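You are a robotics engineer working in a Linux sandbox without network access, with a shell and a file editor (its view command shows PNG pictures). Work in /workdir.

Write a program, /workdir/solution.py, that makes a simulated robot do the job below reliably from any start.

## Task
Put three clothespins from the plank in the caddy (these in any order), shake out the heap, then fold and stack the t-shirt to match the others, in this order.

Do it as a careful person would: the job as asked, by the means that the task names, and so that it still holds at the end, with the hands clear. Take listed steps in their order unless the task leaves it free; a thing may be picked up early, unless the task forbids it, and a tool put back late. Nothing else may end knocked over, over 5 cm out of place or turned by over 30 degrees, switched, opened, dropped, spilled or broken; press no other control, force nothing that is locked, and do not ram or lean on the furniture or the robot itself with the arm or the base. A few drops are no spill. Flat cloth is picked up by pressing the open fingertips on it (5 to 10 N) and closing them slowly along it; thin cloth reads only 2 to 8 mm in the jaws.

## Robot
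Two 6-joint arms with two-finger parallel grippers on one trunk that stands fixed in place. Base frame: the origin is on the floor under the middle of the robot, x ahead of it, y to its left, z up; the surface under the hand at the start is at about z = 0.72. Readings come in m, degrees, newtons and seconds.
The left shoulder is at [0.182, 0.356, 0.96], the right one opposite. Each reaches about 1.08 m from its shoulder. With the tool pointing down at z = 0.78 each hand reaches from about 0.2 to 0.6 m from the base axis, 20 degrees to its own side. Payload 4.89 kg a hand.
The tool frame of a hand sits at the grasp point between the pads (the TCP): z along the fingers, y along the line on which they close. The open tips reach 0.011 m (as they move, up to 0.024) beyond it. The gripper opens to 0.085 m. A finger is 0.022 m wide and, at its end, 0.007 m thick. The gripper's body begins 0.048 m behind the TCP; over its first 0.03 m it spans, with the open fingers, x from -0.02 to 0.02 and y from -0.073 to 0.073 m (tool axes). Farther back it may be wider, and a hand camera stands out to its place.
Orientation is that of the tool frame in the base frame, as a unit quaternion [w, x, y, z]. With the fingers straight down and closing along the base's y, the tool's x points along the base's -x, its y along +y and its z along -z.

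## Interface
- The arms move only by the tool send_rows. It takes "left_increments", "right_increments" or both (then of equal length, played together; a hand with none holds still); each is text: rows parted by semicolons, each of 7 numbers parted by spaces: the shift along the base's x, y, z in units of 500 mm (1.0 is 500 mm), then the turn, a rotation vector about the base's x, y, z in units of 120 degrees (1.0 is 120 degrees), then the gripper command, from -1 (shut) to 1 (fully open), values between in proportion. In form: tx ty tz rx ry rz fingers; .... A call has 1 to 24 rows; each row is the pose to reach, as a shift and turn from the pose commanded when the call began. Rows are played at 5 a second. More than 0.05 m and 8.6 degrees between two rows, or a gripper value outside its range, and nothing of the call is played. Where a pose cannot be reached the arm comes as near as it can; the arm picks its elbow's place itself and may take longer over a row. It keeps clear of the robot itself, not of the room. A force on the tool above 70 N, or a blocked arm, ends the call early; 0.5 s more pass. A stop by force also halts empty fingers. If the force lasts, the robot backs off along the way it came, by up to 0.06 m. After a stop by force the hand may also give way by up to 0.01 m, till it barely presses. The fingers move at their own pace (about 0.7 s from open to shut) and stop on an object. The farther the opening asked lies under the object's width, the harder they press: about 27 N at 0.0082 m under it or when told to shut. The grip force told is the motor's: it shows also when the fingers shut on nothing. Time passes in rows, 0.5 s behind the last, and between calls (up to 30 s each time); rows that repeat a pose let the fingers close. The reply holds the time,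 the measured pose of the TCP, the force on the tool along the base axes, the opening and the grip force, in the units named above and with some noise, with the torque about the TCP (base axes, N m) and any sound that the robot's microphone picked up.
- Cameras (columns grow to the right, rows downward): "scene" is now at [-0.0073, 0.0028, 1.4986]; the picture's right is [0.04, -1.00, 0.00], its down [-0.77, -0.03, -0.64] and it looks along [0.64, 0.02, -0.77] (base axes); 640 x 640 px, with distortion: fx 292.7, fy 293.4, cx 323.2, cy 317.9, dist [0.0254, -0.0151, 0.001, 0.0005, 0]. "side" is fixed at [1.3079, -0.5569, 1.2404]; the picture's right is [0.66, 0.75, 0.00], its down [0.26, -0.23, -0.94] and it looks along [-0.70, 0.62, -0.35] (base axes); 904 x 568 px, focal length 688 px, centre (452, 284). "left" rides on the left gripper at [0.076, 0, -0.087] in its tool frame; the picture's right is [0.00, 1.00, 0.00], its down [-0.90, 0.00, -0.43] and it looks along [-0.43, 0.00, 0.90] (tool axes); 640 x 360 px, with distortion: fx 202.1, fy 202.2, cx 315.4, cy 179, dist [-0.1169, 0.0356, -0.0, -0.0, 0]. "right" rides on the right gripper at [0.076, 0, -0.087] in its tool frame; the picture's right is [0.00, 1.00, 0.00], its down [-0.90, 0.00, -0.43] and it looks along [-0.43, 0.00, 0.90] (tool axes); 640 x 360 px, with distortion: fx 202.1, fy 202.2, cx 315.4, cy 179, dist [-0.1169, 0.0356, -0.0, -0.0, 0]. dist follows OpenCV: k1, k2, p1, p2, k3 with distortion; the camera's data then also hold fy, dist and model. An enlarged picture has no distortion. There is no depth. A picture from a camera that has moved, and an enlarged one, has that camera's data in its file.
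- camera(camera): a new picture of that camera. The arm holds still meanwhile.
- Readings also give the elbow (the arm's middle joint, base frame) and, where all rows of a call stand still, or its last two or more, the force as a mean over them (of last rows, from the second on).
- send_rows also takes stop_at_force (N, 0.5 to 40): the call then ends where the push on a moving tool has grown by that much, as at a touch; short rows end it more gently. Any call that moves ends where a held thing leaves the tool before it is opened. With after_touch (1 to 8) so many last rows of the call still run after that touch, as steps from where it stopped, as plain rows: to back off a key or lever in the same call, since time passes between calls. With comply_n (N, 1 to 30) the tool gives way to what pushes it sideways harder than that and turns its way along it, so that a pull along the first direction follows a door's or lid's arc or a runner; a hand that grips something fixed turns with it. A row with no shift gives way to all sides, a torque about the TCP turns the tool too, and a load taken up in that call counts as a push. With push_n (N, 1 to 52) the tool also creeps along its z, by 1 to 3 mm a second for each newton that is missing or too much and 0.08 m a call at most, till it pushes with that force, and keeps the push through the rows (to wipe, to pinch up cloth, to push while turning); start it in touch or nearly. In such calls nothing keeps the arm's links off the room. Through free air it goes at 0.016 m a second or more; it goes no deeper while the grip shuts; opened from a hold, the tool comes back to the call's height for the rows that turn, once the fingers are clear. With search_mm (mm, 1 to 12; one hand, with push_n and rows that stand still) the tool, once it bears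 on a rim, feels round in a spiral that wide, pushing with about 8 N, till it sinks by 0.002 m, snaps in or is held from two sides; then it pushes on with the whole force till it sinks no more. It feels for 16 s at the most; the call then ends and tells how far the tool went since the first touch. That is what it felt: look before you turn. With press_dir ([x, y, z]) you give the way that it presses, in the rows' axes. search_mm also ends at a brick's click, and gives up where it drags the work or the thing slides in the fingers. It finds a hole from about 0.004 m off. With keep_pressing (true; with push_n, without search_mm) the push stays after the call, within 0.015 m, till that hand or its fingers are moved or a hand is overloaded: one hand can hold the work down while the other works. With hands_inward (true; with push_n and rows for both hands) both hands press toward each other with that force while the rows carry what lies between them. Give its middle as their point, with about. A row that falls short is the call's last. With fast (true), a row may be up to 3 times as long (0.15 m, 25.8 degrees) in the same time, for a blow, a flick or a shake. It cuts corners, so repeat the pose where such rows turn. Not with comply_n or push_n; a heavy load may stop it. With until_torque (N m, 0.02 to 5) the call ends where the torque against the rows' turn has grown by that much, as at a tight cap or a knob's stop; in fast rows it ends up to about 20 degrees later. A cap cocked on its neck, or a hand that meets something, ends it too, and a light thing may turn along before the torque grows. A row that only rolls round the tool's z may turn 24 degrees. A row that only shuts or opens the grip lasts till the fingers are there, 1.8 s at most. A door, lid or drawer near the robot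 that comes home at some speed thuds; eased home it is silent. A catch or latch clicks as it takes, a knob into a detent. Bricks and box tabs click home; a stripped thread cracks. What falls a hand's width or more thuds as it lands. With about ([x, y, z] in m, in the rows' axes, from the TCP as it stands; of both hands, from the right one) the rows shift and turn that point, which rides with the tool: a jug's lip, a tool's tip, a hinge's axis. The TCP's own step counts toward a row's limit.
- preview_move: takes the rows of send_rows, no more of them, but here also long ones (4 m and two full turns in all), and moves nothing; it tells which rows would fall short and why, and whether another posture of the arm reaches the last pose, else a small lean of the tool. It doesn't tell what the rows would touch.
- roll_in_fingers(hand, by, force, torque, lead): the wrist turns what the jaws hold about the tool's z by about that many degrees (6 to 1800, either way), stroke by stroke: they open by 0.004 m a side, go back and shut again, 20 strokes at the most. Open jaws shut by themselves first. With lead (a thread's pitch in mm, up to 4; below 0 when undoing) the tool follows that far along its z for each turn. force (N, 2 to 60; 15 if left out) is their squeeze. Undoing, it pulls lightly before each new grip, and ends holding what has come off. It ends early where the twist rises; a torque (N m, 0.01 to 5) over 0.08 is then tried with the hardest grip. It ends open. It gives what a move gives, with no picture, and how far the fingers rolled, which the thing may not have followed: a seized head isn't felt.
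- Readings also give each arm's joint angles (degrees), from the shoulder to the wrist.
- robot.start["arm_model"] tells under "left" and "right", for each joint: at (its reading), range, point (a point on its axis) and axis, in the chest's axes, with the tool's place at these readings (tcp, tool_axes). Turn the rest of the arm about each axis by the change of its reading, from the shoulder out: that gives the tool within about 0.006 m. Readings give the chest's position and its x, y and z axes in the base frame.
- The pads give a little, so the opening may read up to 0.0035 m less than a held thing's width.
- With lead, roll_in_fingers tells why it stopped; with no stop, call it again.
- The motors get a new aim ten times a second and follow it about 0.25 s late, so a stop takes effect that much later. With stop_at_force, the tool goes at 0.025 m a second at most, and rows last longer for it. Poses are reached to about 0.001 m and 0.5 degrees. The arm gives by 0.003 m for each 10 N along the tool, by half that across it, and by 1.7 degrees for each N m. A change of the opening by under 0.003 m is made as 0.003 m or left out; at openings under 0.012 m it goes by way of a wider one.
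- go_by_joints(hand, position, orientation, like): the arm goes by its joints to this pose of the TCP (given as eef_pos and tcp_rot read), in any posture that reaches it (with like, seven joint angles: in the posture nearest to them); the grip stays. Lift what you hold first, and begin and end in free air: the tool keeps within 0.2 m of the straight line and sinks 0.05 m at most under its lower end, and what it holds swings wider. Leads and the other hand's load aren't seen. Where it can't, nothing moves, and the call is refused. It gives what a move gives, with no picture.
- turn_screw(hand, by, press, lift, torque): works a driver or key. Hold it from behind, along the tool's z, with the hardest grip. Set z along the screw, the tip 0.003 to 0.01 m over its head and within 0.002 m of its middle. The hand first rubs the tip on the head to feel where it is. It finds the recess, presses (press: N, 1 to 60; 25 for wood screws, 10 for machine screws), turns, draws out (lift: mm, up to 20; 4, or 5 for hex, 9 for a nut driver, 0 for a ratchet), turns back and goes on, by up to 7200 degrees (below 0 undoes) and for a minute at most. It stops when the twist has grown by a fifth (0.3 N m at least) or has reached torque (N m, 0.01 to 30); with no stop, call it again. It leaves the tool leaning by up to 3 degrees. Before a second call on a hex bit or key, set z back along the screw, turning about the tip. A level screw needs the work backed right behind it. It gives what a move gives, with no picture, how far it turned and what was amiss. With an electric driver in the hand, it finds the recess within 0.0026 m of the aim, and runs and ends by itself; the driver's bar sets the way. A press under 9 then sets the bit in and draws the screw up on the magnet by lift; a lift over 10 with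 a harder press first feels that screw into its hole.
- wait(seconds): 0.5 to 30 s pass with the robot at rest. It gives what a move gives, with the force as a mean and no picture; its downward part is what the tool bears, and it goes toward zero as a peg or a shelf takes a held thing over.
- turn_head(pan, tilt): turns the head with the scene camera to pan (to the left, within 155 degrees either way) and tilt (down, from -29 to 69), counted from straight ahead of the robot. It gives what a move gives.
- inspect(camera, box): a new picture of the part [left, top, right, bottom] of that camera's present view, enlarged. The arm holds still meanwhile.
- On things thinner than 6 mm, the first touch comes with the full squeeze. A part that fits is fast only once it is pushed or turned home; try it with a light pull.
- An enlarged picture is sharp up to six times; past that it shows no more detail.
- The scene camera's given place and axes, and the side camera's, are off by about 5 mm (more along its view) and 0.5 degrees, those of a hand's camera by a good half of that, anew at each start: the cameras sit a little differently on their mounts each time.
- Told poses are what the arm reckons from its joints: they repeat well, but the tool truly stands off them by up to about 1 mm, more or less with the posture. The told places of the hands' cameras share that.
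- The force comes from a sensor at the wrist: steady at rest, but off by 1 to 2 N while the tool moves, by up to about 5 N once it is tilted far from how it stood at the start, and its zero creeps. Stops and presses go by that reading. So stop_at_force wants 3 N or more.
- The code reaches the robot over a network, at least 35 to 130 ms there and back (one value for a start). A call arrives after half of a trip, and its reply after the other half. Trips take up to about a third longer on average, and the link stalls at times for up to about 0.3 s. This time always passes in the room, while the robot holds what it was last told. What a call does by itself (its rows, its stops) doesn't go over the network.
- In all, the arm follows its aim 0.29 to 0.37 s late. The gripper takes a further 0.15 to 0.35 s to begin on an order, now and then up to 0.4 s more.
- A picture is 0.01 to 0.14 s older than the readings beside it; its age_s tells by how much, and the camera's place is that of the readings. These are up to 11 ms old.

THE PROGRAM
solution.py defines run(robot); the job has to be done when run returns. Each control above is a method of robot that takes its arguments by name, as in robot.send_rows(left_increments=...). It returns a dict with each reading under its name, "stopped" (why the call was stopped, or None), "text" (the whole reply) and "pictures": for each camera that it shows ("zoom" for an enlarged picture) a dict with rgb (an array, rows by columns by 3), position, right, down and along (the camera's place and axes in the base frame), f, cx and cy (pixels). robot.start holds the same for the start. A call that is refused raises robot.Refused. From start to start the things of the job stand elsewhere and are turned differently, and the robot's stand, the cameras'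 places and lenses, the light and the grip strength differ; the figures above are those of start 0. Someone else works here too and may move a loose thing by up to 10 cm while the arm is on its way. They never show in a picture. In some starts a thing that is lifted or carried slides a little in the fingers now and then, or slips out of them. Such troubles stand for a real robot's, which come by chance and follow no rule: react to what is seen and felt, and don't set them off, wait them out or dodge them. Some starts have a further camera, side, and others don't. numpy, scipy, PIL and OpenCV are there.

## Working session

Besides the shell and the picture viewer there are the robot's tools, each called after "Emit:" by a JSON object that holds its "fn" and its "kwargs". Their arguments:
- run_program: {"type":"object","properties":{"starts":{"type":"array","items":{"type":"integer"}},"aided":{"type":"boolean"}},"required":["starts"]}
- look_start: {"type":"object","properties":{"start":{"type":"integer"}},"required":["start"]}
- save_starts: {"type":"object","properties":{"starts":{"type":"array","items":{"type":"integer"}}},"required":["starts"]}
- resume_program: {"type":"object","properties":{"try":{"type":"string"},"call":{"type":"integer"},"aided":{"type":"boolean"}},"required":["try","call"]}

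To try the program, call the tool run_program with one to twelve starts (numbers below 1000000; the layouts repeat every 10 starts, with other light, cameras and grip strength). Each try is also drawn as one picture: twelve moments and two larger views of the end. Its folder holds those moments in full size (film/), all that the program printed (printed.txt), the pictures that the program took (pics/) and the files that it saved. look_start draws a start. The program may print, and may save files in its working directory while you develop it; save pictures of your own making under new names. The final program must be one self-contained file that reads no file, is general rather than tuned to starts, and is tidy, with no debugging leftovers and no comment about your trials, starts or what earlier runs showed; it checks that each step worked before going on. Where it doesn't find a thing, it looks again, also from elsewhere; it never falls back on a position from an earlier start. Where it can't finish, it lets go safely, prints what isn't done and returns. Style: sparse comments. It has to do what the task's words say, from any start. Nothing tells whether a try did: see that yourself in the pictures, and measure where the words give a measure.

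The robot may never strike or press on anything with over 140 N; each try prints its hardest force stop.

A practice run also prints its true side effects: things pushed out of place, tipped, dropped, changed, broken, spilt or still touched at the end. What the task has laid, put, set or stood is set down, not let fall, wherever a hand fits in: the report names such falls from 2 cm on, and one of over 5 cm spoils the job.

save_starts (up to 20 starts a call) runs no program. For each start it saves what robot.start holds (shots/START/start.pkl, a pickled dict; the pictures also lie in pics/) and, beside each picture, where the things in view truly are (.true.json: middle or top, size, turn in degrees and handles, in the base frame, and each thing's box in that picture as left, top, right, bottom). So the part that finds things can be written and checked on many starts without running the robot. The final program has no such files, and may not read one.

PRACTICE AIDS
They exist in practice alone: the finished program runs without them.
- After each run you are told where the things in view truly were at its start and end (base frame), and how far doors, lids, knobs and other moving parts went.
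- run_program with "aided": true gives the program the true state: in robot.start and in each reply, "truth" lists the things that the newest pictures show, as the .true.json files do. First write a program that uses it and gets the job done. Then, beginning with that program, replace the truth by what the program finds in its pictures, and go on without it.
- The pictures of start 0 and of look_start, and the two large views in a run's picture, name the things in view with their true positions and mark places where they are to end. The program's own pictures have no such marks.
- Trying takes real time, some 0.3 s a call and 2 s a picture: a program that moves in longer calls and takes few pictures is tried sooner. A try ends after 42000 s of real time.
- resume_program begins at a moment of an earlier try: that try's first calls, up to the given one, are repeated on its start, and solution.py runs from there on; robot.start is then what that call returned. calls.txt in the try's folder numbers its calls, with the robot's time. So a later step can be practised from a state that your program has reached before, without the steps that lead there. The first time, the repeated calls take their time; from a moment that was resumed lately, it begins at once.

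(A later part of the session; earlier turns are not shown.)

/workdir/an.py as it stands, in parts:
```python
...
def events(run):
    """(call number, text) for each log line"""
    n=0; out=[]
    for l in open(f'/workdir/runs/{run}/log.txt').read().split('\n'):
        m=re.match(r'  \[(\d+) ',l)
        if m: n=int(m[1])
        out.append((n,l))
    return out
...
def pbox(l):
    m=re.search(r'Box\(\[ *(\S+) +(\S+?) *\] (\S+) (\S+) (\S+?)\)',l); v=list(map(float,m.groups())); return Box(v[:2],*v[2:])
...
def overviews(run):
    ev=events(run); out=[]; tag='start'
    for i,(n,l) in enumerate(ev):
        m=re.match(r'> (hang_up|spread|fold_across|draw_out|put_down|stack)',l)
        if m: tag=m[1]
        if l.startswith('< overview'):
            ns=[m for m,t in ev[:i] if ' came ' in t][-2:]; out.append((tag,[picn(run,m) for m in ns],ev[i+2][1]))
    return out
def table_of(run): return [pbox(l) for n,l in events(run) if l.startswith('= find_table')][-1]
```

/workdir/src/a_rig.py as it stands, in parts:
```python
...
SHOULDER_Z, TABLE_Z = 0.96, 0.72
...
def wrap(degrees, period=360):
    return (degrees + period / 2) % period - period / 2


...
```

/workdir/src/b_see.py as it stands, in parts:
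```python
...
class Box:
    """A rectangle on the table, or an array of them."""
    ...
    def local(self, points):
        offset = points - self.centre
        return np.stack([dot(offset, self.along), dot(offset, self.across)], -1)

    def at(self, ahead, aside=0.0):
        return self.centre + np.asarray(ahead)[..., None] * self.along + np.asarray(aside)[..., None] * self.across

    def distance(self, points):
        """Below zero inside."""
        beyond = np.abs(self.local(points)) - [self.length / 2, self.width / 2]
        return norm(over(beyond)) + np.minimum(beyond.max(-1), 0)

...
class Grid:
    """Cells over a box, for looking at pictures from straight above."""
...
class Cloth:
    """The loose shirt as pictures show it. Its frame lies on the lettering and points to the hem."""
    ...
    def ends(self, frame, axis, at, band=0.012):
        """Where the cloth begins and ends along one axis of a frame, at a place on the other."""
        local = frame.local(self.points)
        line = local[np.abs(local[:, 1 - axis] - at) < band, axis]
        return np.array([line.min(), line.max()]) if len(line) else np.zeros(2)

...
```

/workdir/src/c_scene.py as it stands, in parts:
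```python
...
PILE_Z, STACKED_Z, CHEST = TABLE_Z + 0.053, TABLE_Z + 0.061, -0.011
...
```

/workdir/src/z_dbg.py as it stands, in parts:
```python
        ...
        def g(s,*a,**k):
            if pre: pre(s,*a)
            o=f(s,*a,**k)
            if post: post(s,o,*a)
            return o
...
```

```bash
cd /workdir; cat /tmp/s3.py; cat t4.py; cat src/z_pile.py src/z_hook.py; cat > /tmp/tw.py <<'E'
exec(open('/workdir/an.py').read())
for run in sorted(r.split('/')[-1] for p in sys.argv[1:] for r in glob.glob('runs/%s_*'%p)):
    try: ev=events(run)
    except Exception: continue
    I=[i for i,(n,l) in enumerate(ev) if l.startswith('> draw_out')]
    if not I: continue
    home=[pbox(l) for n,l in ev if l.startswith('< see_pile')][0]; board=Box(home.at(-.008),home.yaw,.37,.3)
    PL=[(i,pbox(l)) for i,(n,l) in enumerate(ev) if l.startswith('= find_plank')]
    if not [p for i,p in PL if i<I[0]]: continue
    plank=[p for i,p in PL if i<I[0]][-1]; after=[p for i,p in PL if i>I[0]]
    P=[]; 
    for n,l in ev[I[0]:]:
        if l.startswith('> push_home') or l.startswith('> advance'): break
        if l.startswith('< see_pile'): P.append(pbox(l))
    tw=0; s=''
    for a,b in zip(P,P[1:]):
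        c=a.centre+np.linspace(0,1,9)[:,None]*(b.centre-a.centre); loc=plank.local(c)
        t=(np.clip((board.distance(c[1:])+.03)/.12,0,1)*np.abs(np.diff(loc[:,1]))*np.abs(loc[1:,0])).sum(); tw+=t
        s+=' (%.2f %.2f %d)'%(*plank.local(b.centre),wrap(b.yaw-home.yaw))
    print(run,'tw %.4f'%tw,'plank',(after[0].centre-plank.centre,round(wrap(after[0].yaw-plank.yaw,180))) if after else '?',s)
E
python /tmp/tw.py 016 017 020 021 023 025 026 | sort -k3 -n | cut -c1-220
```

```text
exec(open('/workdir/an.py').read())
for d in sorted(glob.glob('runs/016_*')+glob.glob('runs/017_*')+glob.glob('runs/02[0-9]_*')):
    run=d[5:]
    if len(sys.argv)>1 and run[:3] not in sys.argv[1:]: continue
    if not os.path.exists(d+'/log.txt'): continue
    ev=events(run); ns=[]
    for n,l in ev:
        if ' came ' in l: last=n
        if l.startswith('< see_pile'): ns.append(last)
    plank=[pbox(l) for n,l in ev if l.startswith('= find_plank')][-1]; out=[]
    for n in (ns[min(1,len(ns)-1)],ns[-1]):
        b,s=find_plank([picn(run,n)],around(plank.centre,.12)); out.append('%s %5.1f s%.2f'%(b.centre-plank.centre,wrap(b.yaw-plank.yaw,180),s))
    print(run,' | '.join(out))
import sys,time; sys.path.insert(0,'/workdir')
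from ld import *
M=mod('a_rig.py','b_see.py','c_scene.py','d_pins.py','e_line.py','f_pile.py','g_shirt.py'); globals().update({k:v for k,v in vars(M).items() if k[0]!='_'})
np.set_printoptions(precision=3,suppress=True,linewidth=200)
L=mod('layouts.py').LAYOUTS
def known(k):
    h,n,e,c,p,q=L[k]; S=Scene.__new__(Scene); S.table=Box((n+.415,e-np.sign(e)*.645),0.,.83,1.29); S.caddy=Box(c[:2],c[2],.135,.135); S.plank=Box(p[:2],p[2],.32,.15); S.pile=Box(q[:2],q[2],.354,.278)
    S.inner='left' if S.pile.centre[1]>S.table.centre[1] else 'right'; S.outer,S.side=OTHER[S.inner],-SIDE[S.inner]; S.near=n; S.end=e
    S.bench=Box(S.table.at(0,-S.side*(.645+.53)),0.,2.,1.); S.board=Box(S.pile.at(-.008),S.pile.yaw,.37,.3); return S
def canvas(S):
    im=np.full((330,460,3),255,np.uint8); c=S.table.centre[1]
    def px(p): p=np.array(p); return np.round(np.stack([230-(p[...,1]-c)*280,340-p[...,0]*280-20],-1)).astype(np.int32)
    def box(B,col,t=1):
        cv2.polylines(im,[px(B.rim()[[0,1,3,2]])],True,col,t)
        if B.length>.35 and B.length<.7: cv2.circle(im,tuple(map(int,px(B.at(-B.length/2+.03)))),4,col,1)
    for B,col in ((S.table,(0,0,0)),(S.plank,(0,180,200)),(S.board,(60,90,120)),(S.caddy,(255,150,150))): box(B,col)
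    for h in HANDS: cv2.circle(im,tuple(map(int,px(AXIS[h]))),20,(100,100,100),1)
    return im,px,box
if __name__=='__main__':
  ims=[]
  for k in range(10):
    S=known(k); P=Pile(None,S); t0=time.time(); W=P.work_place(); N=Pins(None,S); pins={}
    for t in ('high_s','midz0','midz1'):
        for q in pk('013_start%d'%k,t)[1]:
            if q['name']=='clothespin': pins[tuple(q['centre'])]=q
    N.loose=[Box(q['centre'][:2],q['yaw'],.08,.018) for q in pins.values()]
    park=N.parking_place(W); via=N.way_for_caddy(S.caddy.centre,park); im,px,box=canvas(S); box(W,(0,0,255),2)
    cv2.polylines(im,[px([S.caddy.centre,via,park])],False,(255,0,0),1); S.caddy=Box(park,S.caddy.yaw,.135,.135); box(S.caddy,(255,0,0))
    print(k,'work',W.centre,W.yaw,'cost %.1f'%P.work_cost(W),'park',park,'%.1fs'%(time.time()-t0))
    for p in N.loose:
        box(p,(0,100,0)); g,m=N.grip_for(p); print('     pin',p.centre,p.yaw,'R%.2f'%reach(S.inner,p.centre),g,m,'clash %.1f'%S.clash(S.inner,g))
    ims.append(im)
  mont(ims,'v/m.jpg',4,330)
_run=run
STACKED_Z=PILE_Z-.012
def run(robot):
    robot=Timed(robot)
    trace_fn('find_table','find_plank','find_pins','fit_pin')
    trace(Scene,'see_pile','see_caddy')
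    trace(Pins,'search','count','grip_for','draw_clear','pick','place','move_caddy','parking_place')
    trace(Pile,'work_place','stroke','pushing_poses','draw_out','push_home','straighten_plank')
    def shots(s):
        p=s.scene.pile; P=[[*q,z] for q in Box(p.centre,p.yaw,.5,.45).rim() for z in(.72,.82)]; snap(s.rig,'pile',P,('side',))
    def do(s):
        s.pile.draw_out(); shots(s); s.pile.loaded=True; s.pile.push_home(); log('neat',s.lies_neatly())
    Shirt.do=do
    try: _run(robot)
    except Exception as e: log(traceback.format_exc()); print(repr(e))
    print('time',robot.t,'calls',robot.n)
STACKED_Z=PILE_Z-.012
def run(robot):
    robot=Timed(robot); trace_fn('find_plank'); trace(Scene,'see_pile'); trace(Pile,'work_place','stroke','draw_out','push_home','straighten_plank')
    def T(s):
        for t in robot.truth:
            if 'folded' in t['name'] or 'plank' in t['name'] or 'board' in t['name']: log('   truth',t['name'],t.get('centre'),t.get('yaw'),t.get('foot_top_z'))
    def do(s):
        P=s.pile; S=s.scene; P.draw_out(); P.loaded=True; T(s)
        mid=Box(P.home.at(-.04,0)+[0,S.side*.125],P.home.yaw)
        P.slide_to(mid,lambda p,c:stray(p,mid)<.025+.002*c); T(s); log('MID'); P.push_home(); T(s)
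    Shirt.do=do
    try:
        und=[]; do_job(Rig(robot),und); print(und)
    except Exception as e: log(traceback.format_exc()); print(repr(e))
    print('time',robot.t,'calls',robot.n)
017_start22 tw 0.0000 plank ?  (-0.06 0.20 -3) (-0.06 0.19 -3) (-0.06 0.20 -3) (-0.06 0.20 -3) (-0.06 0.19 -3) (-0.06 0.19 -3) (-0.06 0.20 -3)
020_start42 tw 0.0000 plank ?  (0.04 0.20 13) (0.04 0.20 13) (0.04 0.20 13) (0.08 0.24 31) (-0.02 0.17 43) (-0.02 0.17 43) (-0.02 0.17 43) (-0.01 0.23 66)
021_start47 tw 0.0000 plank ?  (-0.01 0.21 19) (-0.01 0.22 26) (-0.07 0.17 42)
021_start52 tw 0.0000 plank ?  (-0.04 0.20 15) (-0.08 0.18 28)
023_start102 tw 0.0000 plank ?  (-0.04 0.20 12) (-0.03 0.16 25)
026_start112 tw 0.0000 plank (array([-0.003, -0.004]), 0)  (0.04 0.19 19) (0.03 0.19 18) (0.03 0.21 24) (0.03 0.21 24) (0.05 0.19 34)
023_start107 tw 0.0003 plank (array([ 0.007, -0.003]), 1)  (-0.02 0.22 18) (-0.09 0.18 33) (-0.13 0.16 37) (-0.07 0.18 43)
016_start7 tw 0.0005 plank ?  (-0.08 0.15 23) (-0.12 0.22 54)
026_start111 tw 0.0012 plank (array([0.003, 0.005]), 0)  (0.02 0.22 18) (0.05 0.18 34) (-0.00 0.08 54) (-0.06 0.09 55)
020_start31 tw 0.0013 plank ?  (0.02 0.22 16) (0.05 0.17 36) (-0.04 0.06 47)
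017_start26 tw 0.0015 plank ?  (-0.10 -0.17 -22) (0.00 -0.07 -51) (-0.00 0.11 -68) (0.07 0.12 -73)
020_start21 tw 0.0015 plank ?  (0.02 0.22 9) (0.05 0.18 31) (-0.01 0.08 50) (-0.05 0.05 48)
023_start109 tw 0.0015 plank ?  (-0.02 0.18 15) (0.01 0.14 31) (-0.04 0.04 41)
017_start32 tw 0.0018 plank ?  (-0.06 0.19 -6) (-0.12 0.11 -41) (-0.02 0.14 -76) (-0.06 0.25 -88)
016_start3 tw 0.0021 plank ?  (0.02 -0.19 -31) (0.05 -0.10 -70) (0.01 -0.04 -90) (-0.01 -0.03 -83)
026_start119 tw 0.0024 plank ?  (-0.02 0.19 13) (-0.10 0.07 40)
016_start13 tw 0.0027 plank ?  (0.04 -0.21 -25) (0.06 -0.09 -66) (-0.01 -0.02 -84)
017_start27 tw 0.0028 plank ?  (-0.02 0.22 18) (-0.11 0.12 42) (-0.07 0.17 46)
017_start36 tw 0.0034 plank ?  (-0.10 -0.16 -21) (0.00 -0.06 -54) (0.00 0.07 -85) (-0.02 0.09 -87) (-0.04 0.16 -93)
026_start116 tw 0.0043 plank (array([ 0.001, -0.001]), 1)  (-0.10 -0.18 -21) (-0.01 -0.07 -43) (0.06 0.02 -55) (-0.02 0.01 -72) (-0.03 0.04 -74)
023_start101 tw 0.0046 plank ?  (0.01 0.18 14) (0.04 0.07 31) (-0.01 -0.02 50) (-0.05 0.04 52)
017_start29 tw 0.0053 plank ?  (-0.02 0.18 8) (-0.11 0.08 32) (-0.13 0.03 48)
016_start9 tw 0.0055 plank ?  (-0.03 0.17 26) (-0.11 0.03 39)
020_start46 tw 0.0056 plank ?  (-0.10 -0.17 -20) (-0.02 -0.10 -47) (-0.02 -0.10 -47) (-0.04 0.01 -72) (-0.04 0.01 -72) (-0.02 0.04 -63) (-0.02 0.07 -75) (-0.04 0.06 -68)
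016_start6 tw 0.0059 plank ?  (-0.04 -0.18 -40) (-0.04 -0.07 -75) (-0.02 0.07 -96) (0.03 0.09 -89) (0.01 0.09 -84)
016_start4 tw 0.0060 plank ?  (-0.03 0.19 28) (-0.15 0.06 55)
026_start120 tw 0.0061 plank ?  (0.02 0.19 17) (-0.07 0.15 15) (-0.06 -0.01 20)
026_start114 tw 0.0066 plank (array([-0.001,  0.004]), 0)  (-0.01 0.20 21) (-0.06 0.16 28) (-0.08 0.18 37) (-0.14 0.06 51)
025_start53 tw 0.0071 plank (array([-0.001, -0.001]), 0)  (-0.12 -0.18 -1) (-0.06 -0.09 -35) (0.03 -0.06 -70) (0.02 -0.01 -77) (0.02 -0.01 -77) (-0.05 -0.08 -46) (-0.07 -0.19 -17) (-0.02 -0.21 -9) (-0.00 -0.21 -4)
021_start43 tw 0.0081 plank ?  (-0.11 -0.19 -3) (-0.06 -0.11 -37) (0.03 -0.09 -72) (0.09 -0.04 -72) (0.08 0.00 -73)
016_start16 tw 0.0084 plank ?  (-0.05 -0.19 -38) (-0.06 -0.05 -77) (-0.04 0.04 -92) (-0.02 0.07 -84)
020_start35 tw 0.0084 plank ?  (0.03 0.19 9) (0.08 0.22 26) (-0.03 0.16 31) (0.01 0.06 44) (-0.06 -0.06 42) (-0.15 -0.02 64)
026_start128 tw 0.0084 plank (array([-0.016, -0.007]), -2)  (-0.01 0.18 14) (0.04 0.06 37) (0.01 0.11 44) (-0.03 0.00 44) (-0.07 0.02 52) (-0.10 -0.02 54)
026_start118 tw 0.0086 plank (array([ 0.04 , -0.073]), 24)  (0.00 0.20 4) (-0.11 0.16 12) (-0.03 0.02 20) (-0.05 0.02 37) (-0.10 -0.01 38) (-0.06 -0.02 50)
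021_start45 tw 0.0092 plank ?  (0.01 0.18 16) (0.04 0.14 34) (-0.05 0.14 40) (-0.12 0.01 45) (-0.15 0.01 54)
026_start110 tw 0.0096 plank (array([ 0.003, -0.019]), 5)  (0.02 0.19 18) (-0.07 0.15 18) (-0.04 0.05 32) (-0.11 -0.05 46)
023_start104 tw 0.0097 plank ?  (-0.01 0.18 22) (-0.07 0.15 29) (-0.11 0.06 47) (-0.13 0.02 50)
023_start103 tw 0.0108 plank (array([-0.003, -0.003]), 0)  (-0.04 -0.21 -23) (0.05 -0.09 -44) (0.13 0.01 -60) (0.10 0.01 -77)
017_start24 tw 0.0110 plank ?  (-0.03 0.25 0) (-0.02 0.08 24) (-0.13 0.17 50) (-0.15 0.06 68) (-0.19 0.08 55)
026_start113 tw 0.0113 plank (array([-0.004, -0.006]), 0)  (-0.06 -0.22 -19) (0.01 -0.16 -53) (0.10 -0.02 -56) (0.07 -0.04 -74) (0.11 -0.00 -75)
023_start105 tw 0.0116 plank ?  (-0.00 0.16 17) (-0.00 -0.02 18) (-0.08 0.09 40) (-0.12 -0.01 56)
021_start56 tw 0.0118 plank ?  (-0.10 -0.17 -21) (-0.09 0.00 -24) (-0.01 0.05 -58) (0.01 0.06 -60)
020_start38 tw 0.0120 plank ?  (0.00 0.18 0) (0.00 0.04 14) (-0.04 0.08 32) (-0.09 -0.02 52) (-0.11 -0.06 48)
016_start1 tw 0.0121 plank ?  (-0.04 0.20 -14) (-0.16 0.07 -18) (0.04 0.16 -23) (-0.12 0.10 -36)
021_start40 tw 0.0121 plank ?  (0.01 0.15 -5) (0.00 0.04 12) (-0.07 0.15 32) (-0.12 0.05 50) (-0.13 -0.00 52)
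017_start23 tw 0.0122 plank ?  (-0.16 -0.24 -21) (-0.04 -0.18 -54) (0.06 -0.11 -75) (0.06 0.07 -93) (0.07 0.05 -86)
023_start106 tw 0.0122 plank (array([-0.002,  0.   ]), 0)  (-0.10 -0.18 -21) (-0.09 -0.00 -24) (-0.01 0.05 -58) (-0.06 0.03 -73)
025_start54 tw 0.0127 plank (array([-0.001, -0.002]), 0)  (-0.00 0.19 16) (0.01 0.02 19) (-0.03 0.07 27) (-0.08 0.14 43) (-0.13 0.05 52) (-0.13 0.05 52) (0.00 0.14 41) (0.02 0.08 23) (0.02 0.17 1)
026_start115 tw 0.0132 plank (array([ 0.001, -0.005]), -1)  (-0.02 0.14 -27) (-0.01 0.01 8) (-0.07 0.09 41) (-0.14 -0.01 52)
023_start108 tw 0.0136 plank ?  (-0.01 0.19 10) (-0.07 0.16 15) (-0.06 0.03 18) (-0.07 0.04 24) (-0.15 -0.00 36) (-0.11 -0.03 53)
016_start0 tw 0.0150 plank ?  (0.01 0.17 29) (-0.12 -0.01 42) (-0.14 -0.01 73) (-0.17 -0.04 60)
021_start48 tw 0.0150 plank ?  (-0.01 0.19 18) (-0.09 0.19 35) (-0.06 0.07 26) (-0.15 -0.02 36) (-0.09 -0.04 49)
023_start100 tw 0.0163 plank ?  (0.01 0.15 4) (0.00 0.07 7) (-0.04 0.13 28) (-0.08 0.16 45) (-0.17 0.01 38) (-0.13 -0.01 53)
025_start55 tw 0.0164 plank (array([0.003, 0.003]), 1)  (-0.00 0.14 6) (0.02 0.01 9) (-0.03 0.09 36) (-0.10 0.00 48) (-0.10 0.00 48) (-0.01 0.13 36) (0.03 0.00 18) (0.02 0.13 6) (0.03 0.15 2)
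021_start44 tw 0.0165 plank ?  (-0.02 0.19 15) (-0.01 0.02 17) (-0.06 0.08 28) (-0.11 -0.01 44) (-0.15 0.03 53)
016_start5 tw 0.0171 plank ?  (-0.07 0.20 33) (-0.19 0.10 88) (-0.14 0.06 56) (-0.15 0.04 66) (-0.16 0.02 66)
020_start33 tw 0.0195 plank ?  (-0.05 -0.21 -14) (0.02 -0.16 -35) (0.10 -0.06 -57) (0.18 0.01 -71) (0.14 0.05 -62)
017_start25 tw 0.0202 plank ?  (0.01 0.15 4) (0.01 -0.02 25) (-0.10 0.07 61) (-0.17 -0.05 62)
020_start30 tw 0.0205 plank ?  (0.03 0.17 -6) (0.02 0.03 10) (-0.07 0.13 21) (-0.15 0.02 31) (-0.11 -0.04 44) (-0.14 -0.06 44)
025_start58 tw 0.0216 plank (array([ 0.001, -0.01 ]), 2)  (-0.00 0.20 19) (-0.08 0.15 26) (-0.04 0.09 36) (-0.09 0.03 42) (-0.10 -0.01 54) (-0.10 -0.01 54) (-0.16 0.08 23) (0.00 0.11 11) (0.01 0.17 0)
025_start78 tw 0.0228 plank (array([ 0.001, -0.005]), 0)  (-0.00 0.17 -3) (0.00 0.06 15) (-0.06 0.11 39) (-0.12 -0.02 54) (-0.12 -0.02 54) (-0.07 0.02 38) (-0.11 0.14 8) (-0.00 0.15 -8) (-0.00 0.18 0)
017_start28 tw 0.0246 plank ?  (-0.09 0.20 2) (-0.08 0.04 14) (-0.20 -0.05 33) (-0.12 -0.08 54)
017_start20 tw 0.0257 plank ?  (-0.05 0.19 -1) (-0.09 0.03 5) (-0.19 -0.05 27) (-0.11 -0.09 52) (-0.17 -0.06 48)
025_start68 tw 0.0261 plank (array([0.008, 0.001]), 0)  (0.07 0.22 -1) (0.00 0.18 7) (0.04 0.07 29) (-0.02 0.12 39) (-0.04 0.08 38) (-0.10 -0.02 48) (-0.10 -0.02 48) (-0.16 0.07 22) (-0.03 0.17 7) (0.01 0.18 1)
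025_start50 tw 0.0267 plank (array([ 0.001, -0.048]), 15)  (0.02 0.19 18) (-0.08 0.14 25) (-0.07 -0.04 18) (-0.15 -0.00 52) (-0.15 -0.00 52) (-0.07 0.14 38) (-0.06 0.06 15) (-0.06 0.06 15) (0.03 0.13 11) (0.03 0.15 2)
```

```bash
cd /workdir; for k in 113 116; do echo == $k; sed -n '/> push_home/,/> straighten/p' runs/026_start$k/log.txt | grep -v "pushing_poses\|snap\|insp\|came\|> see_pile" | cut -c1-150; done; for k in 103 106; do echo == $k; sed -n '/> push_home/,/> straighten\|> lies/p' runs/023_start$k/log.txt | grep  "stroke\|< see_pile\|STOP" | cut -c1-150|head -16; done
cat > /tmp/h2.py <<'E'
exec(open('/workdir/an.py').read())
for run in sorted(r.split('/')[-1] for p in sys.argv[1:] for r in glob.glob('runs/%s_*'%p)):
    T=table_of(run); g=Grid(T,.003,.01); ev=events(run); O=[i for i,(n,l) in enumerate(ev) if l.startswith('< overview')]
    for j,(tag,ps,line) in enumerate(overviews(run)):
        fit=float(line.rstrip(') ').split()[-1])
        if fit<.66 or tag=='draw_o' or tag=='draw_out': continue
        pile=[pbox(l) for n,l in ev[:O[j]] if l.startswith('< see_pile')][-1]
        c=Cloth(g,ps,TABLE_Z+.006,pile.distance(g.xy)>.04); F=pbox(line)
        nxt=[l.split()[1] for n,l in ev[O[j]:O[j]+7] if l.startswith('> ')][1:]
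        if not c.chest: print(run[-3:],j,tag[:6],'fit',fit,'NO CHEST inked %.5f'%c.inked,nxt); continue
        necks=np.array([c.ends(F,0,a)[0] for a in (-.073,.073)]); hem=np.array([c.ends(F,0,a)[1] for a in (-.13,0,.13)])
        print(run[-3:],j,tag[:6],'fit',fit,'necks',necks,'ends',hem,'inked %.4f'%c.inked,nxt[:2])
E
python /tmp/h2.py 023 026
```

```text
== 113
> push_home () 
  [166 send w4 t337.2+1.4] rows 1 r [ 0.659 -0.522  1.184] F[-0.4 -0.1  0.4] g0.0848/0
< see_pile Box([ 0.643 -0.509] -251.3 0.354 0.278)
> stroke ((0.060, -0.145), 90.000, 0.000, 0.000, 0.175) 
  [168 send w12 t338.6+2.8] rows 5 r [ 0.802 -0.39   0.828] F[-0.2 -0.1  0.2] g0.0848/0
  [169 send w25 t341.4+4.4] rows 9 r [ 0.803 -0.39   0.738] F[-0.6  0.2  0.7] g0.0848/0
  [170 send w747 t345.8+9.0] rows 13 r [ 0.606 -0.451  0.752] F[1.5 0.2 0.6] g0.0852/0
  [171 send w63 t354.8+1.7] rows 5 r [ 0.625 -0.434  0.887] F[-0.2  0.   0. ] g0.0848/0
< stroke True
  [172 send w7 t356.5+1.5] rows 4 r [ 0.536 -0.606  1.184] F[-0.3  0.3  0.4] g0.0848/0
< see_pile Box([ 0.546 -0.62 ] -215.5 0.354 0.278)
> stroke ((0.060, -0.145), 90.000, 0.000, 0.000, 0.175) 
  [174 send w15 t358.0+3.1] rows 7 r [ 0.606 -0.431  0.842] F[-0.2 -0.2  0.7] g0.0848/0
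  [175 send w21 t361.1+4.3] rows 9 r [ 0.606 -0.431  0.752] F[-0.2 -0.2  0.8] g0.0848/0
  [176 send w503 t365.4+7.4] rows 13 r [ 0.51  -0.56   0.752] F[-0.1 -0.1  0.1] g0.0848/0 STOP stopped in row 11 (right hand): the force on the tool c
  [177 send w127 t372.8+3.0] rows 6 r [ 0.485 -0.591  0.76 ] F[-0.8  0.1  0.1] g0.0848/0 STOP stopped in row 6 (right hand): the force on the tool cha
  [178 send w12 t375.8+1.7] rows 5 r [ 0.49  -0.566  0.886] F[-0.5 -0.2  0. ] g0.0848/0
< stroke False
  [179 send w4 t377.5+1.5] rows 4 r [ 0.551 -0.623  1.185] F[-0.7  0.4  0. ] g0.0848/0
  [181 send w4 t379.0+1.6] rows 2 r [ 0.506 -0.764  1.185] F[0.  1.  0.1] g0.0848/0
< see_pile Box([ 0.506 -0.76 ] -191.5 0.354 0.278)
> stroke ((0.120, -0.145), 90.000, -22.000, 0.000, 0.061) 
  [183 send w6 t380.6+2.4] rows 5 r [ 0.427 -0.552  0.843] F[-0.2  0.4  1.1] g0.0848/0
  [184 send w10 t383.0+4.3] rows 9 r [ 0.426 -0.552  0.752] F[-0.2  0.3  0.8] g0.0848/0
  [185 send w212 t387.3+4.3] rows 6 r [ 0.384 -0.63   0.753] F[0.5 2.  1.6] g0.0852/1
  [186 send w12 t391.6+1.7] rows 5 r [ 0.383 -0.606  0.887] F[-0.6 -0.1  0.7] g0.0848/0
< stroke True
  [187 send w4 t393.3+1.3] rows 3 r [ 0.516 -0.785  1.185] F[-0.8  0.4  0.5] g0.0848/0
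< see_pile Box([ 0.504 -0.791] -179.8 0.354 0.278)
> stroke ((0.000, -0.145), 90.000, -22.000, 0.000, 0.024) 
  [189 send w6 t394.6+2.2] rows 4 r [ 0.504 -0.603  0.843] F[-0.2  0.4  0.6] g0.0848/0
  [190 send w14 t396.8+4.3] rows 9 r [ 0.504 -0.603  0.752] F[-0.5  0.5  0.7] g0.0848/0
  [191 send w192 t401.1+2.8] rows 3 r [ 0.494 -0.654  0.752] F[0.2 2.1 0.7] g0.0852/0
  [192 send w9 t403.9+1.7] rows 5 r [ 0.493 -0.628  0.887] F[-0.6  0.   0.2] g0.0848/0
< stroke True
  [193 send w4 t405.6+1.3] rows 3 r [ 0.506 -0.816  1.184] F[-0.6  0.5  0.7] g0.0848/0
< see_pile Box([ 0.501 -0.814] -177.4 0.354 0.278)
> straighten_plank () 
== 116
> push_home () 
  [174 send w3 t363.9+1.4] rows 1 r [ 0.555 -0.579  1.184] F[ 0.7  0.1 -0.3] g0.0849/0
< see_pile Box([ 0.547 -0.58 ] -253.9 0.354 0.278)
> stroke ((0.120, -0.145), 90.000, 0.000, 0.000, 0.175) 
  [176 send w8 t365.3+3.0] rows 5 r [ 0.695 -0.412  0.828] F[0.9 0.  0.2] g0.0849/0
  [177 send w11 t368.3+4.3] rows 9 r [ 0.695 -0.412  0.738] F[ 1.   0.2 -0.5] g0.0849/0
  [178 send w762 t372.6+9.0] rows 13 r [ 0.494 -0.461  0.738] F[2.7 0.6 0.1] g0.0849/0
  [179 send w60 t381.6+1.7] rows 5 r [ 0.509 -0.441  0.887] F[ 0.3  0.6 -0.8] g0.0849/0
< stroke True
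  [180 send w7 t383.3+1.7] rows 5 r [ 0.5   -0.663  1.185] F[ 1.   0.5 -0.4] g0.0851/0
< see_pile Box([ 0.485 -0.656] -220.3 0.354 0.278)
> stroke ((0.060, -0.145), 90.000, 0.000, 0.000, 0.175) 
  [182 send w10 t385.0+2.8] rows 6 r [ 0.561 -0.473  0.837] F[0.3 0.4 0. ] g0.0849/0
  [183 send w19 t387.8+4.3] rows 9 r [ 0.561 -0.473  0.747] F[ 0.6 -0.6 -0.1] g0.0849/0
  [184 send w181 t392.1+4.2] rows 13 r [ 0.511 -0.531  0.752] F[ 0.5 -0.4 -0.4] g0.0849/0 STOP stopped in row 5 (right hand): the force on the tool ch
  [185 send w170 t396.3+3.9] rows 12 r [ 0.469 -0.576  0.76 ] F[ 0.9 -0.1 -0.7] g0.0849/0 STOP stopped in row 9 (right hand): the force on the tool ch
  [186 send w12 t400.2+1.7] rows 5 r [ 0.48  -0.553  0.886] F[ 1.  -0.4 -0.6] g0.0849/0
< stroke False
  [187 send w9 t401.9+1.8] rows 5 r [ 0.49  -0.659  1.184] F[ 0.7  0.  -0.6] g0.0849/0
  [189 send w5 t403.7+1.3] rows 1 r [ 0.447 -0.751  1.184] F[0.7 0.8 0.8] g0.0851/0
< see_pile Box([ 0.442 -0.747] -208.3 0.354 0.278)
> stroke ((0.120, -0.145), 90.000, 0.000, 0.000, 0.150) 
  [191 send w9 t405.0+2.4] rows 5 r [ 0.426 -0.524  0.842] F[ 1.   0.2 -0.5] g0.0849/0
  [192 send w19 t407.4+4.3] rows 9 r [ 0.426 -0.525  0.752] F[ 0.7 -0.8 -0.2] g0.0849/0
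  [193 send w282 t411.7+8.0] rows 12 r [ 0.333 -0.68   0.752] F[ 1.2  1.6 -0.3] g0.0851/0
  [194 send w11 t419.7+1.7] rows 5 r [ 0.332 -0.655  0.886] F[ 1.4  0.  -0.5] g0.0849/0
< stroke True
  [195 send w7 t421.4+2.2] rows 3 r [ 0.465 -0.838  1.185] F[ 0.5  0.2 -0.9] g0.0849/0
< see_pile Box([ 0.447 -0.845] -181.0 0.354 0.278)
> stroke ((0.120, -0.145), 90.000, 22.000, 0.000, 0.027) 
  [197 send w18 t423.6+2.5] rows 5 r [ 0.331 -0.655  0.83 ] F[ 0.9 -0.4 -0.2] g0.0849/0
  [198 send w18 t426.1+4.4] rows 9 r [ 0.33  -0.655  0.74 ] F[ 1.7 -0.6  0.8] g0.0849/0
  [199 send w89 t430.5+3.1] rows 3 r [ 0.339 -0.708  0.752] F[ 0.2  1.1 -0.8] g0.0849/0
  [200 send w19 t433.6+2.5] rows 5 r [ 0.339 -0.684  0.887] F[ 2.  -0.1  0. ] g0.0849/0
< stroke True
  [201 send w5 t436.1+1.4] rows 3 r [ 0.466 -0.87   1.184] F[ 0.8  0.1 -0.1] g0.0851/0
< see_pile Box([ 0.46 -0.87] -178.8 0.354 0.278)
> straighten_plank () 
== 103
< see_pile Box([ 0.629 -0.512] -251.1 0.354 0.278)
> stroke ((0.120, -0.145), 90.000, 0.000, 0.000, 0.175) 
< stroke True
< see_pile Box([ 0.551 -0.605] -219.1 0.354 0.278)
> stroke ((0.060, -0.145), 90.000, 0.000, 0.000, 0.175) 
< stroke True
< see_pile Box([ 0.506 -0.756] -191.6 0.354 0.278)
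> stroke ((0.060, -0.145), 90.000, -22.000, 0.000, 0.073) 
< stroke True
< see_pile Box([ 0.511 -0.806] -176.2 0.354 0.278)
< see_pile Box([ 0.631 -0.496] -252.5 0.354 0.278)
> stroke ((0.120, -0.145), 90.000, 0.000, 0.000, 0.175) 
< stroke True
< see_pile Box([ 0.57  -0.558] -221.2 0.354 0.278)
> stroke ((0.120, -0.145), 90.000, 0.000, 0.000, 0.175) 
< stroke True
== 106
< see_pile Box([ 0.533 -0.581] -253.4 0.354 0.278)
> stroke ((0.120, -0.145), 90.000, 0.000, 0.000, 0.175) 
< stroke True
< see_pile Box([ 0.477 -0.648] -221.4 0.354 0.278)
> stroke ((0.120, -0.145), 90.000, 0.000, 0.000, 0.175) 
< stroke True
< see_pile Box([ 0.463 -0.737] -190.8 0.354 0.278)
> stroke ((0.060, -0.145), 90.000, 0.000, 0.000, 0.110) 
< stroke True
< see_pile Box([ 0.475 -0.819] -177.2 0.354 0.278)
> stroke ((0.000, -0.145), 90.000, 0.000, 0.000, 0.054) 
< stroke True
< see_pile Box([ 0.479 -0.858] -176.5 0.354 0.278)
> stroke ((-0.045, -0.145), 90.000, 0.000, 0.000, 0.024) 
< stroke True
< see_pile Box([ 0.475 -0.869] -177.6 0.354 0.278)
100 1 hang_u fit 0.843 necks [-0.16  -0.151] ends [0.456 0.446 0.419] inked 0.0053 ['fold_across', 'pinch_line']
100 2 fold_a fit 0.901 necks [-0.174 -0.172] ends [0.183 0.187 0.19 ] inked 0.0058 ['half_frame', 'draw_out']
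100 5 hang_u fit 0.919 NO CHEST inked 0.00033 ['spread', 'pinch_line']
100 6 spread fit 0.739 necks [-0.081 -0.078] ends [0.51  0.509 0.509] inked 0.0054 ['spread', 'pinch_line']
100 7 spread fit 0.908 necks [-0.152 -0.152] ends [0.475 0.475 0.481] inked 0.0063 ['fold_across', 'pinch_line']
100 8 fold_a fit 0.906 necks [-0.152 -0.158] ends [0.178 0.181 0.184] inked 0.0061 ['half_frame', 'spread']
100 9 spread fit 0.8 necks [-0.125 -0.149] ends [0.203 0.208 0.198] inked 0.0055 ['half_frame', 'spread']
100 10 spread fit 0.803 necks [-0.133 -0.154] ends [0.209 0.215 0.206] inked 0.0054 ['half_frame', 'draw_out']
101 1 hang_u fit 0.842 necks [-0.139 -0.145] ends [0.485 0.494 0.485] inked 0.0058 ['fold_across', 'pinch_line']
101 2 fold_a fit 0.781 necks [-0.153 -0.152] ends [0.236 0.226 0.216] inked 0.0065 ['half_frame', 'draw_out']
101 5 hang_u fit 0.887 necks [-0.167 -0.165] ends [0.502 0.464 0.438] inked 0.0064 ['fold_across', 'pinch_line']
101 6 fold_a fit 0.835 necks [-0.174 -0.172] ends [0.208 0.221 0.243] inked 0.0068 ['half_frame', 'spread']
101 7 spread fit 0.84 necks [-0.136 -0.159] ends [0.432 0.433 0.42 ] inked 0.0077 ['fold_across', 'pinch_line']
101 8 fold_a fit 0.899 necks [-0.171 -0.171] ends [0.192 0.19  0.187] inked 0.0067 ['half_frame', 'draw_out']
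102 1 hang_u fit 0.917 NO CHEST inked 0.00065 ['spread', 'pinch_line']
102 2 spread fit 0.735 NO CHEST inked 0.00129 ['spread', 'pinch_line']
102 3 spread fit 0.73 NO CHEST inked 0.00018 ['spread', 'pinch_line']
102 5 hang_u fit 0.835 NO CHEST inked 0.00067 ['spread', 'pinch_line']
102 6 spread fit 0.826 NO CHEST inked 0.00052 ['spread', 'pinch_line']
102 7 spread fit 0.813 necks [-0.147 -0.143] ends [0.494 0.496 0.497] inked 0.0059 ['fold_across', 'pinch_line']
102 8 fold_a fit 0.908 necks [-0.171 -0.168] ends [0.186 0.186 0.182] inked 0.0060 ['half_frame', 'draw_out']
103 2 hang_u fit 0.896 necks [-0.169 -0.167] ends [0.481 0.469 0.448] inked 0.0072 ['fold_across', 'pinch_line']
103 3 fold_a fit 0.899 necks [-0.178 -0.177] ends [0.184 0.192 0.197] inked 0.0062 ['half_frame', 'draw_out']
103 6 hang_u fit 0.867 necks [-0.172 -0.173] ends [0.455 0.455 0.411] inked 0.0072 ['fold_across', 'pinch_line']
103 7 fold_a fit 0.918 necks [-0.172 -0.173] ends [0.19  0.192 0.192] inked 0.0060 ['half_frame', 'draw_out']
104 1 hang_u fit 0.878 necks [-0.132 -0.152] ends [0.497 0.493 0.488] inked 0.0048 ['fold_across', 'pinch_line']
104 2 fold_a fit 0.882 necks [-0.168 -0.166] ends [0.201 0.207 0.207] inked 0.0053 ['half_frame', 'draw_out']
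104 5 hang_u fit 0.768 NO CHEST inked 0.00079 ['spread', 'pinch_line']
104 6 spread fit 0.701 necks [-0.094 -0.117] ends [0.398 0.41  0.402] inked 0.0044 ['spread', 'pinch_line']
104 7 spread fit 0.735 necks [-0.101 -0.127] ends [0.417 0.42  0.408] inked 0.0044 ['spread', 'pinch_line']
104 8 spread fit 0.765 necks [-0.104 -0.116] ends [0.443 0.451 0.45 ] inked 0.0054 ['fold_across', 'pinch_line']
104 9 fold_a fit 0.737 necks [-0.154 -0.156] ends [0.234 0.243 0.251] inked 0.0053 ['half_frame', 'spread']
104 10 spread fit 0.777 necks [-0.124 -0.136] ends [0.433 0.441 0.443] inked 0.0062 ['fold_across', 'spread']
104 11 spread fit 0.817 necks [-0.137 -0.157] ends [0.443 0.456 0.471] inked 0.0056 ['fold_across', 'pinch_line']
105 1 hang_u fit 0.859 necks [-0.144 -0.155] ends [0.515 0.514 0.51 ] inked 0.0050 ['fold_across', 'pinch_line']
105 2 fold_a fit 0.882 necks [-0.175 -0.177] ends [0.206 0.205 0.199] inked 0.0059 ['half_frame', 'draw_out']
105 6 hang_u fit 0.728 necks [-0.169 -0.172] ends [0.233 0.312 0.371] inked 0.0087 ['half_frame', 'spread']
105 7 hang_u fit 0.786 NO CHEST inked 0.00058 ['spread', 'pinch_line']
105 8 spread fit 0.746 necks [-0.093 -0.108] ends [0.51  0.505 0.512] inked 0.0058 ['spread', 'pinch_line']
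105 9 spread fit 0.889 necks [-0.164 -0.165] ends [0.455 0.467 0.475] inked 0.0068 ['fold_across', 'pinch_line']
106 1 hang_u fit 0.914 necks [-0.17  -0.166] ends [0.482 0.468 0.436] inked 0.0056 ['fold_across', 'spread']
106 2 spread fit 0.846 necks [-0.136 -0.155] ends [0.461 0.461 0.458] inked 0.0062 ['fold_across', 'pinch_line']
106 3 fold_a fit 0.917 necks [-0.167 -0.17 ] ends [0.186 0.184 0.18 ] inked 0.0058 ['half_frame', 'draw_out']
107 1 hang_u fit 0.769 necks [-0.164 -0.168] ends [0.395 0.393 0.35 ] inked 0.0054 ['fold_across', 'pinch_line']
107 2 fold_a fit 0.872 necks [-0.173 -0.175] ends [0.191 0.197 0.195] inked 0.0055 ['half_frame', 'draw_out']
107 5 hang_u fit 0.822 NO CHEST inked 0.00069 ['spread', 'pinch_line']
107 6 spread fit 0.724 NO CHEST inked 0.00090 ['spread', 'pinch_line']
107 7 spread fit 0.718 NO CHEST inked 0.00143 ['spread', 'pinch_line']
107 8 spread fit 0.723 NO CHEST inked 0.00093 ['spread', 'pinch_line']
107 9 spread fit 0.781 necks [-0.128 -0.123] ends [0.514 0.516 0.507] inked 0.0052 ['fold_across', 'pinch_line']
107 10 fold_a fit 0.831 necks [-0.164 -0.168] ends [0.178 0.183 0.185] inked 0.0054 ['half_frame', 'draw_out']
108 1 hang_u fit 0.861 necks [-0.165 -0.156] ends [0.437 0.438 0.44 ] inked 0.0058 ['fold_across', 'pinch_line']
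108 2 fold_a fit 0.9 necks [-0.178 -0.176] ends [0.186 0.191 0.191] inked 0.0060 ['half_frame', 'draw_out']
108 6 hang_u fit 0.682 necks [-0.125 -0.145] ends [0.495 0.507 0.529] inked 0.0060 ['spread', 'pinch_line']
108 7 spread fit 0.738 necks [-0.133 -0.137] ends [0.495 0.511 0.52 ] inked 0.0072 ['spread', 'pinch_line']
108 8 spread fit 0.826 necks [-0.151 -0.154] ends [0.457 0.452 0.447] inked 0.0064 ['fold_across', 'pinch_line']
108 9 fold_a fit 0.816 necks [-0.166 -0.156] ends [0.181 0.177 0.176] inked 0.0054 ['half_frame', 'spread']
108 10 spread fit 0.689 necks [-0.129 -0.153] ends [0.204 0.281 0.311] inked 0.0056 ['half_frame', 'spread']
109 1 hang_u fit 0.903 necks [-0.168 -0.169] ends [0.483 0.47  0.439] inked 0.0070 ['fold_across', 'pinch_line']
109 2 fold_a fit 0.918 necks [-0.175 -0.176] ends [0.193 0.194 0.195] inked 0.0061 ['half_frame', 'draw_out']
109 5 hang_u fit 0.778 necks [-0.108 -0.126] ends [0.504 0.503 0.504] inked 0.0058 ['fold_across', 'pinch_line']
109 6 fold_a fit 0.805 necks [-0.172 -0.175] ends [0.18  0.182 0.172] inked 0.0054 ['half_frame', 'draw_out']
110 1 hang_u fit 0.705 NO CHEST inked 0.00345 ['spread', 'pinch_line']
110 2 spread fit 0.775 necks [-0.161 -0.16 ] ends [0.428 0.452 0.375] inked 0.0060 ['fold_across', 'pinch_line']
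110 3 fold_a fit 0.837 necks [-0.172 -0.183] ends [0.208 0.212 0.206] inked 0.0059 ['half_frame', 'spread']
110 4 spread fit 0.789 necks [-0.123 -0.151] ends [0.506 0.508 0.496] inked 0.0074 ['fold_across', 'pinch_line']
110 5 fold_a fit 0.889 necks [-0.177 -0.182] ends [0.186 0.192 0.194] inked 0.0069 ['half_frame', 'draw_out']
111 1 hang_u fit 0.923 necks [-0.167 -0.166] ends [0.476 0.489 0.474] inked 0.0077 ['fold_across', 'pinch_line']
111 2 fold_a fit 0.903 necks [-0.174 -0.176] ends [0.192 0.195 0.193] inked 0.0061 ['half_frame', 'draw_out']
112 1 hang_u fit 0.867 necks [-0.151 -0.143] ends [0.453 0.415 0.403] inked 0.0052 ['fold_across', 'pinch_line']
112 2 fold_a fit 0.843 necks [-0.165 -0.167] ends [0.198 0.22  0.247] inked 0.0061 ['half_frame', 'spread']
112 3 spread fit 0.82 necks [-0.152 -0.158] ends [0.416 0.413 0.434] inked 0.0064 ['fold_across', 'pinch_line']
112 4 fold_a fit 0.866 necks [-0.17  -0.169] ends [0.177 0.179 0.186] inked 0.0061 ['half_frame', 'draw_out']
113 1 hang_u fit 0.867 necks [-0.165 -0.16 ] ends [0.449 0.463 0.451] inked 0.0060 ['fold_across', 'pinch_line']
113 2 fold_a fit 0.893 necks [-0.172 -0.175] ends [0.202 0.207 0.21 ] inked 0.0055 ['half_frame', 'draw_out']
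114 1 hang_u fit 0.773 necks [-0.028 -0.084] ends [0.522 0.511 0.483] inked 0.0065 ['fold_across', 'pinch_line']
114 2 fold_a fit 0.901 necks [-0.17  -0.174] ends [0.189 0.193 0.198] inked 0.0056 ['half_frame', 'draw_out']
115 1 hang_u fit 0.828 necks [-0.162 -0.158] ends [0.434 0.4   0.399] inked 0.0056 ['fold_across', 'pinch_line']
115 2 fold_a fit 0.891 necks [-0.174 -0.169] ends [0.183 0.187 0.188] inked 0.0054 ['half_frame', 'draw_out']
116 1 hang_u fit 0.836 necks [-0.166 -0.162] ends [0.425 0.41  0.413] inked 0.0054 ['fold_across', 'spread']
116 2 spread fit 0.837 necks [-0.158 -0.159] ends [0.486 0.503 0.503] inked 0.0052 ['fold_across', 'pinch_line']
116 3 fold_a fit 0.899 necks [-0.173 -0.172] ends [0.186 0.188 0.186] inked 0.0050 ['half_frame', 'draw_out']
117 2 hang_u fit 0.749 NO CHEST inked 0.00090 ['spread', 'pinch_line']
117 3 spread fit 0.744 NO CHEST inked 0.00072 ['spread', 'pinch_line']
117 4 spread fit 0.73 NO CHEST inked 0.00062 ['spread', 'pinch_line']
117 5 spread fit 0.909 NO CHEST inked 0.00081 ['spread', 'pinch_line']
117 6 spread fit 0.829 necks [-0.113 -0.136] ends [0.492 0.5   0.494] inked 0.0067 ['fold_across', 'pinch_line']
117 7 fold_a fit 0.862 necks [-0.132 -0.15 ] ends [0.197 0.199 0.207] inked 0.0070 ['half_frame', 'spread']
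118 1 hang_u fit 0.833 necks [-0.146 -0.165] ends [0.431 0.409 0.39 ] inked 0.0063 ['fold_across', 'pinch_line']
118 2 fold_a fit 0.909 necks [-0.174 -0.175] ends [0.189 0.191 0.194] inked 0.0064 ['half_frame', 'draw_out']
119 1 hang_u fit 0.828 necks [-0.163 -0.162] ends [0.433 0.413 0.404] inked 0.0064 ['fold_across', 'pinch_line']
119 2 fold_a fit 0.867 necks [-0.18  -0.181] ends [0.188 0.196 0.201] inked 0.0062 ['half_frame', 'draw_out']
119 4 spread fit 0.792 necks [-0.13  -0.146] ends [0.207 0.22  0.218] inked 0.0063 ['half_frame', 'stack']
120 1 hang_u fit 0.682 necks [-0.025 -0.036] ends [0.504 0.49  0.501] inked 0.0073 ['spread', 'pinch_line']
120 2 spread fit 0.818 necks [-0.129 -0.142] ends [0.505 0.495 0.494] inked 0.0067 ['fold_across', 'pinch_line']
120 3 fold_a fit 0.825 necks [-0.151 -0.147] ends [0.189 0.188 0.183] inked 0.0056 ['half_frame', 'spread']
120 4 spread fit 0.819 necks [-0.142 -0.144] ends [0.176 0.168 0.172] inked 0.0053 ['half_frame', 'spread']
120 5 hang_u fit 0.805 necks [-0.173 -0.177] ends [0.407 0.382 0.354] inked 0.0073 ['fold_across', 'pinch_line']
120 6 fold_a fit 0.859 necks [-0.181 -0.182] ends [0.178 0.194 0.202] inked 0.0060 ['half_frame', 'draw_out']
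128 1 hang_u fit 0.891 necks [-0.164 -0.157] ends [0.466 0.507 0.469] inked 0.0070 ['fold_across', 'pinch_line']
128 2 fold_a fit 0.885 necks [-0.179 -0.175] ends [0.198 0.199 0.197] inked 0.0071 ['half_frame', 'draw_out']
```

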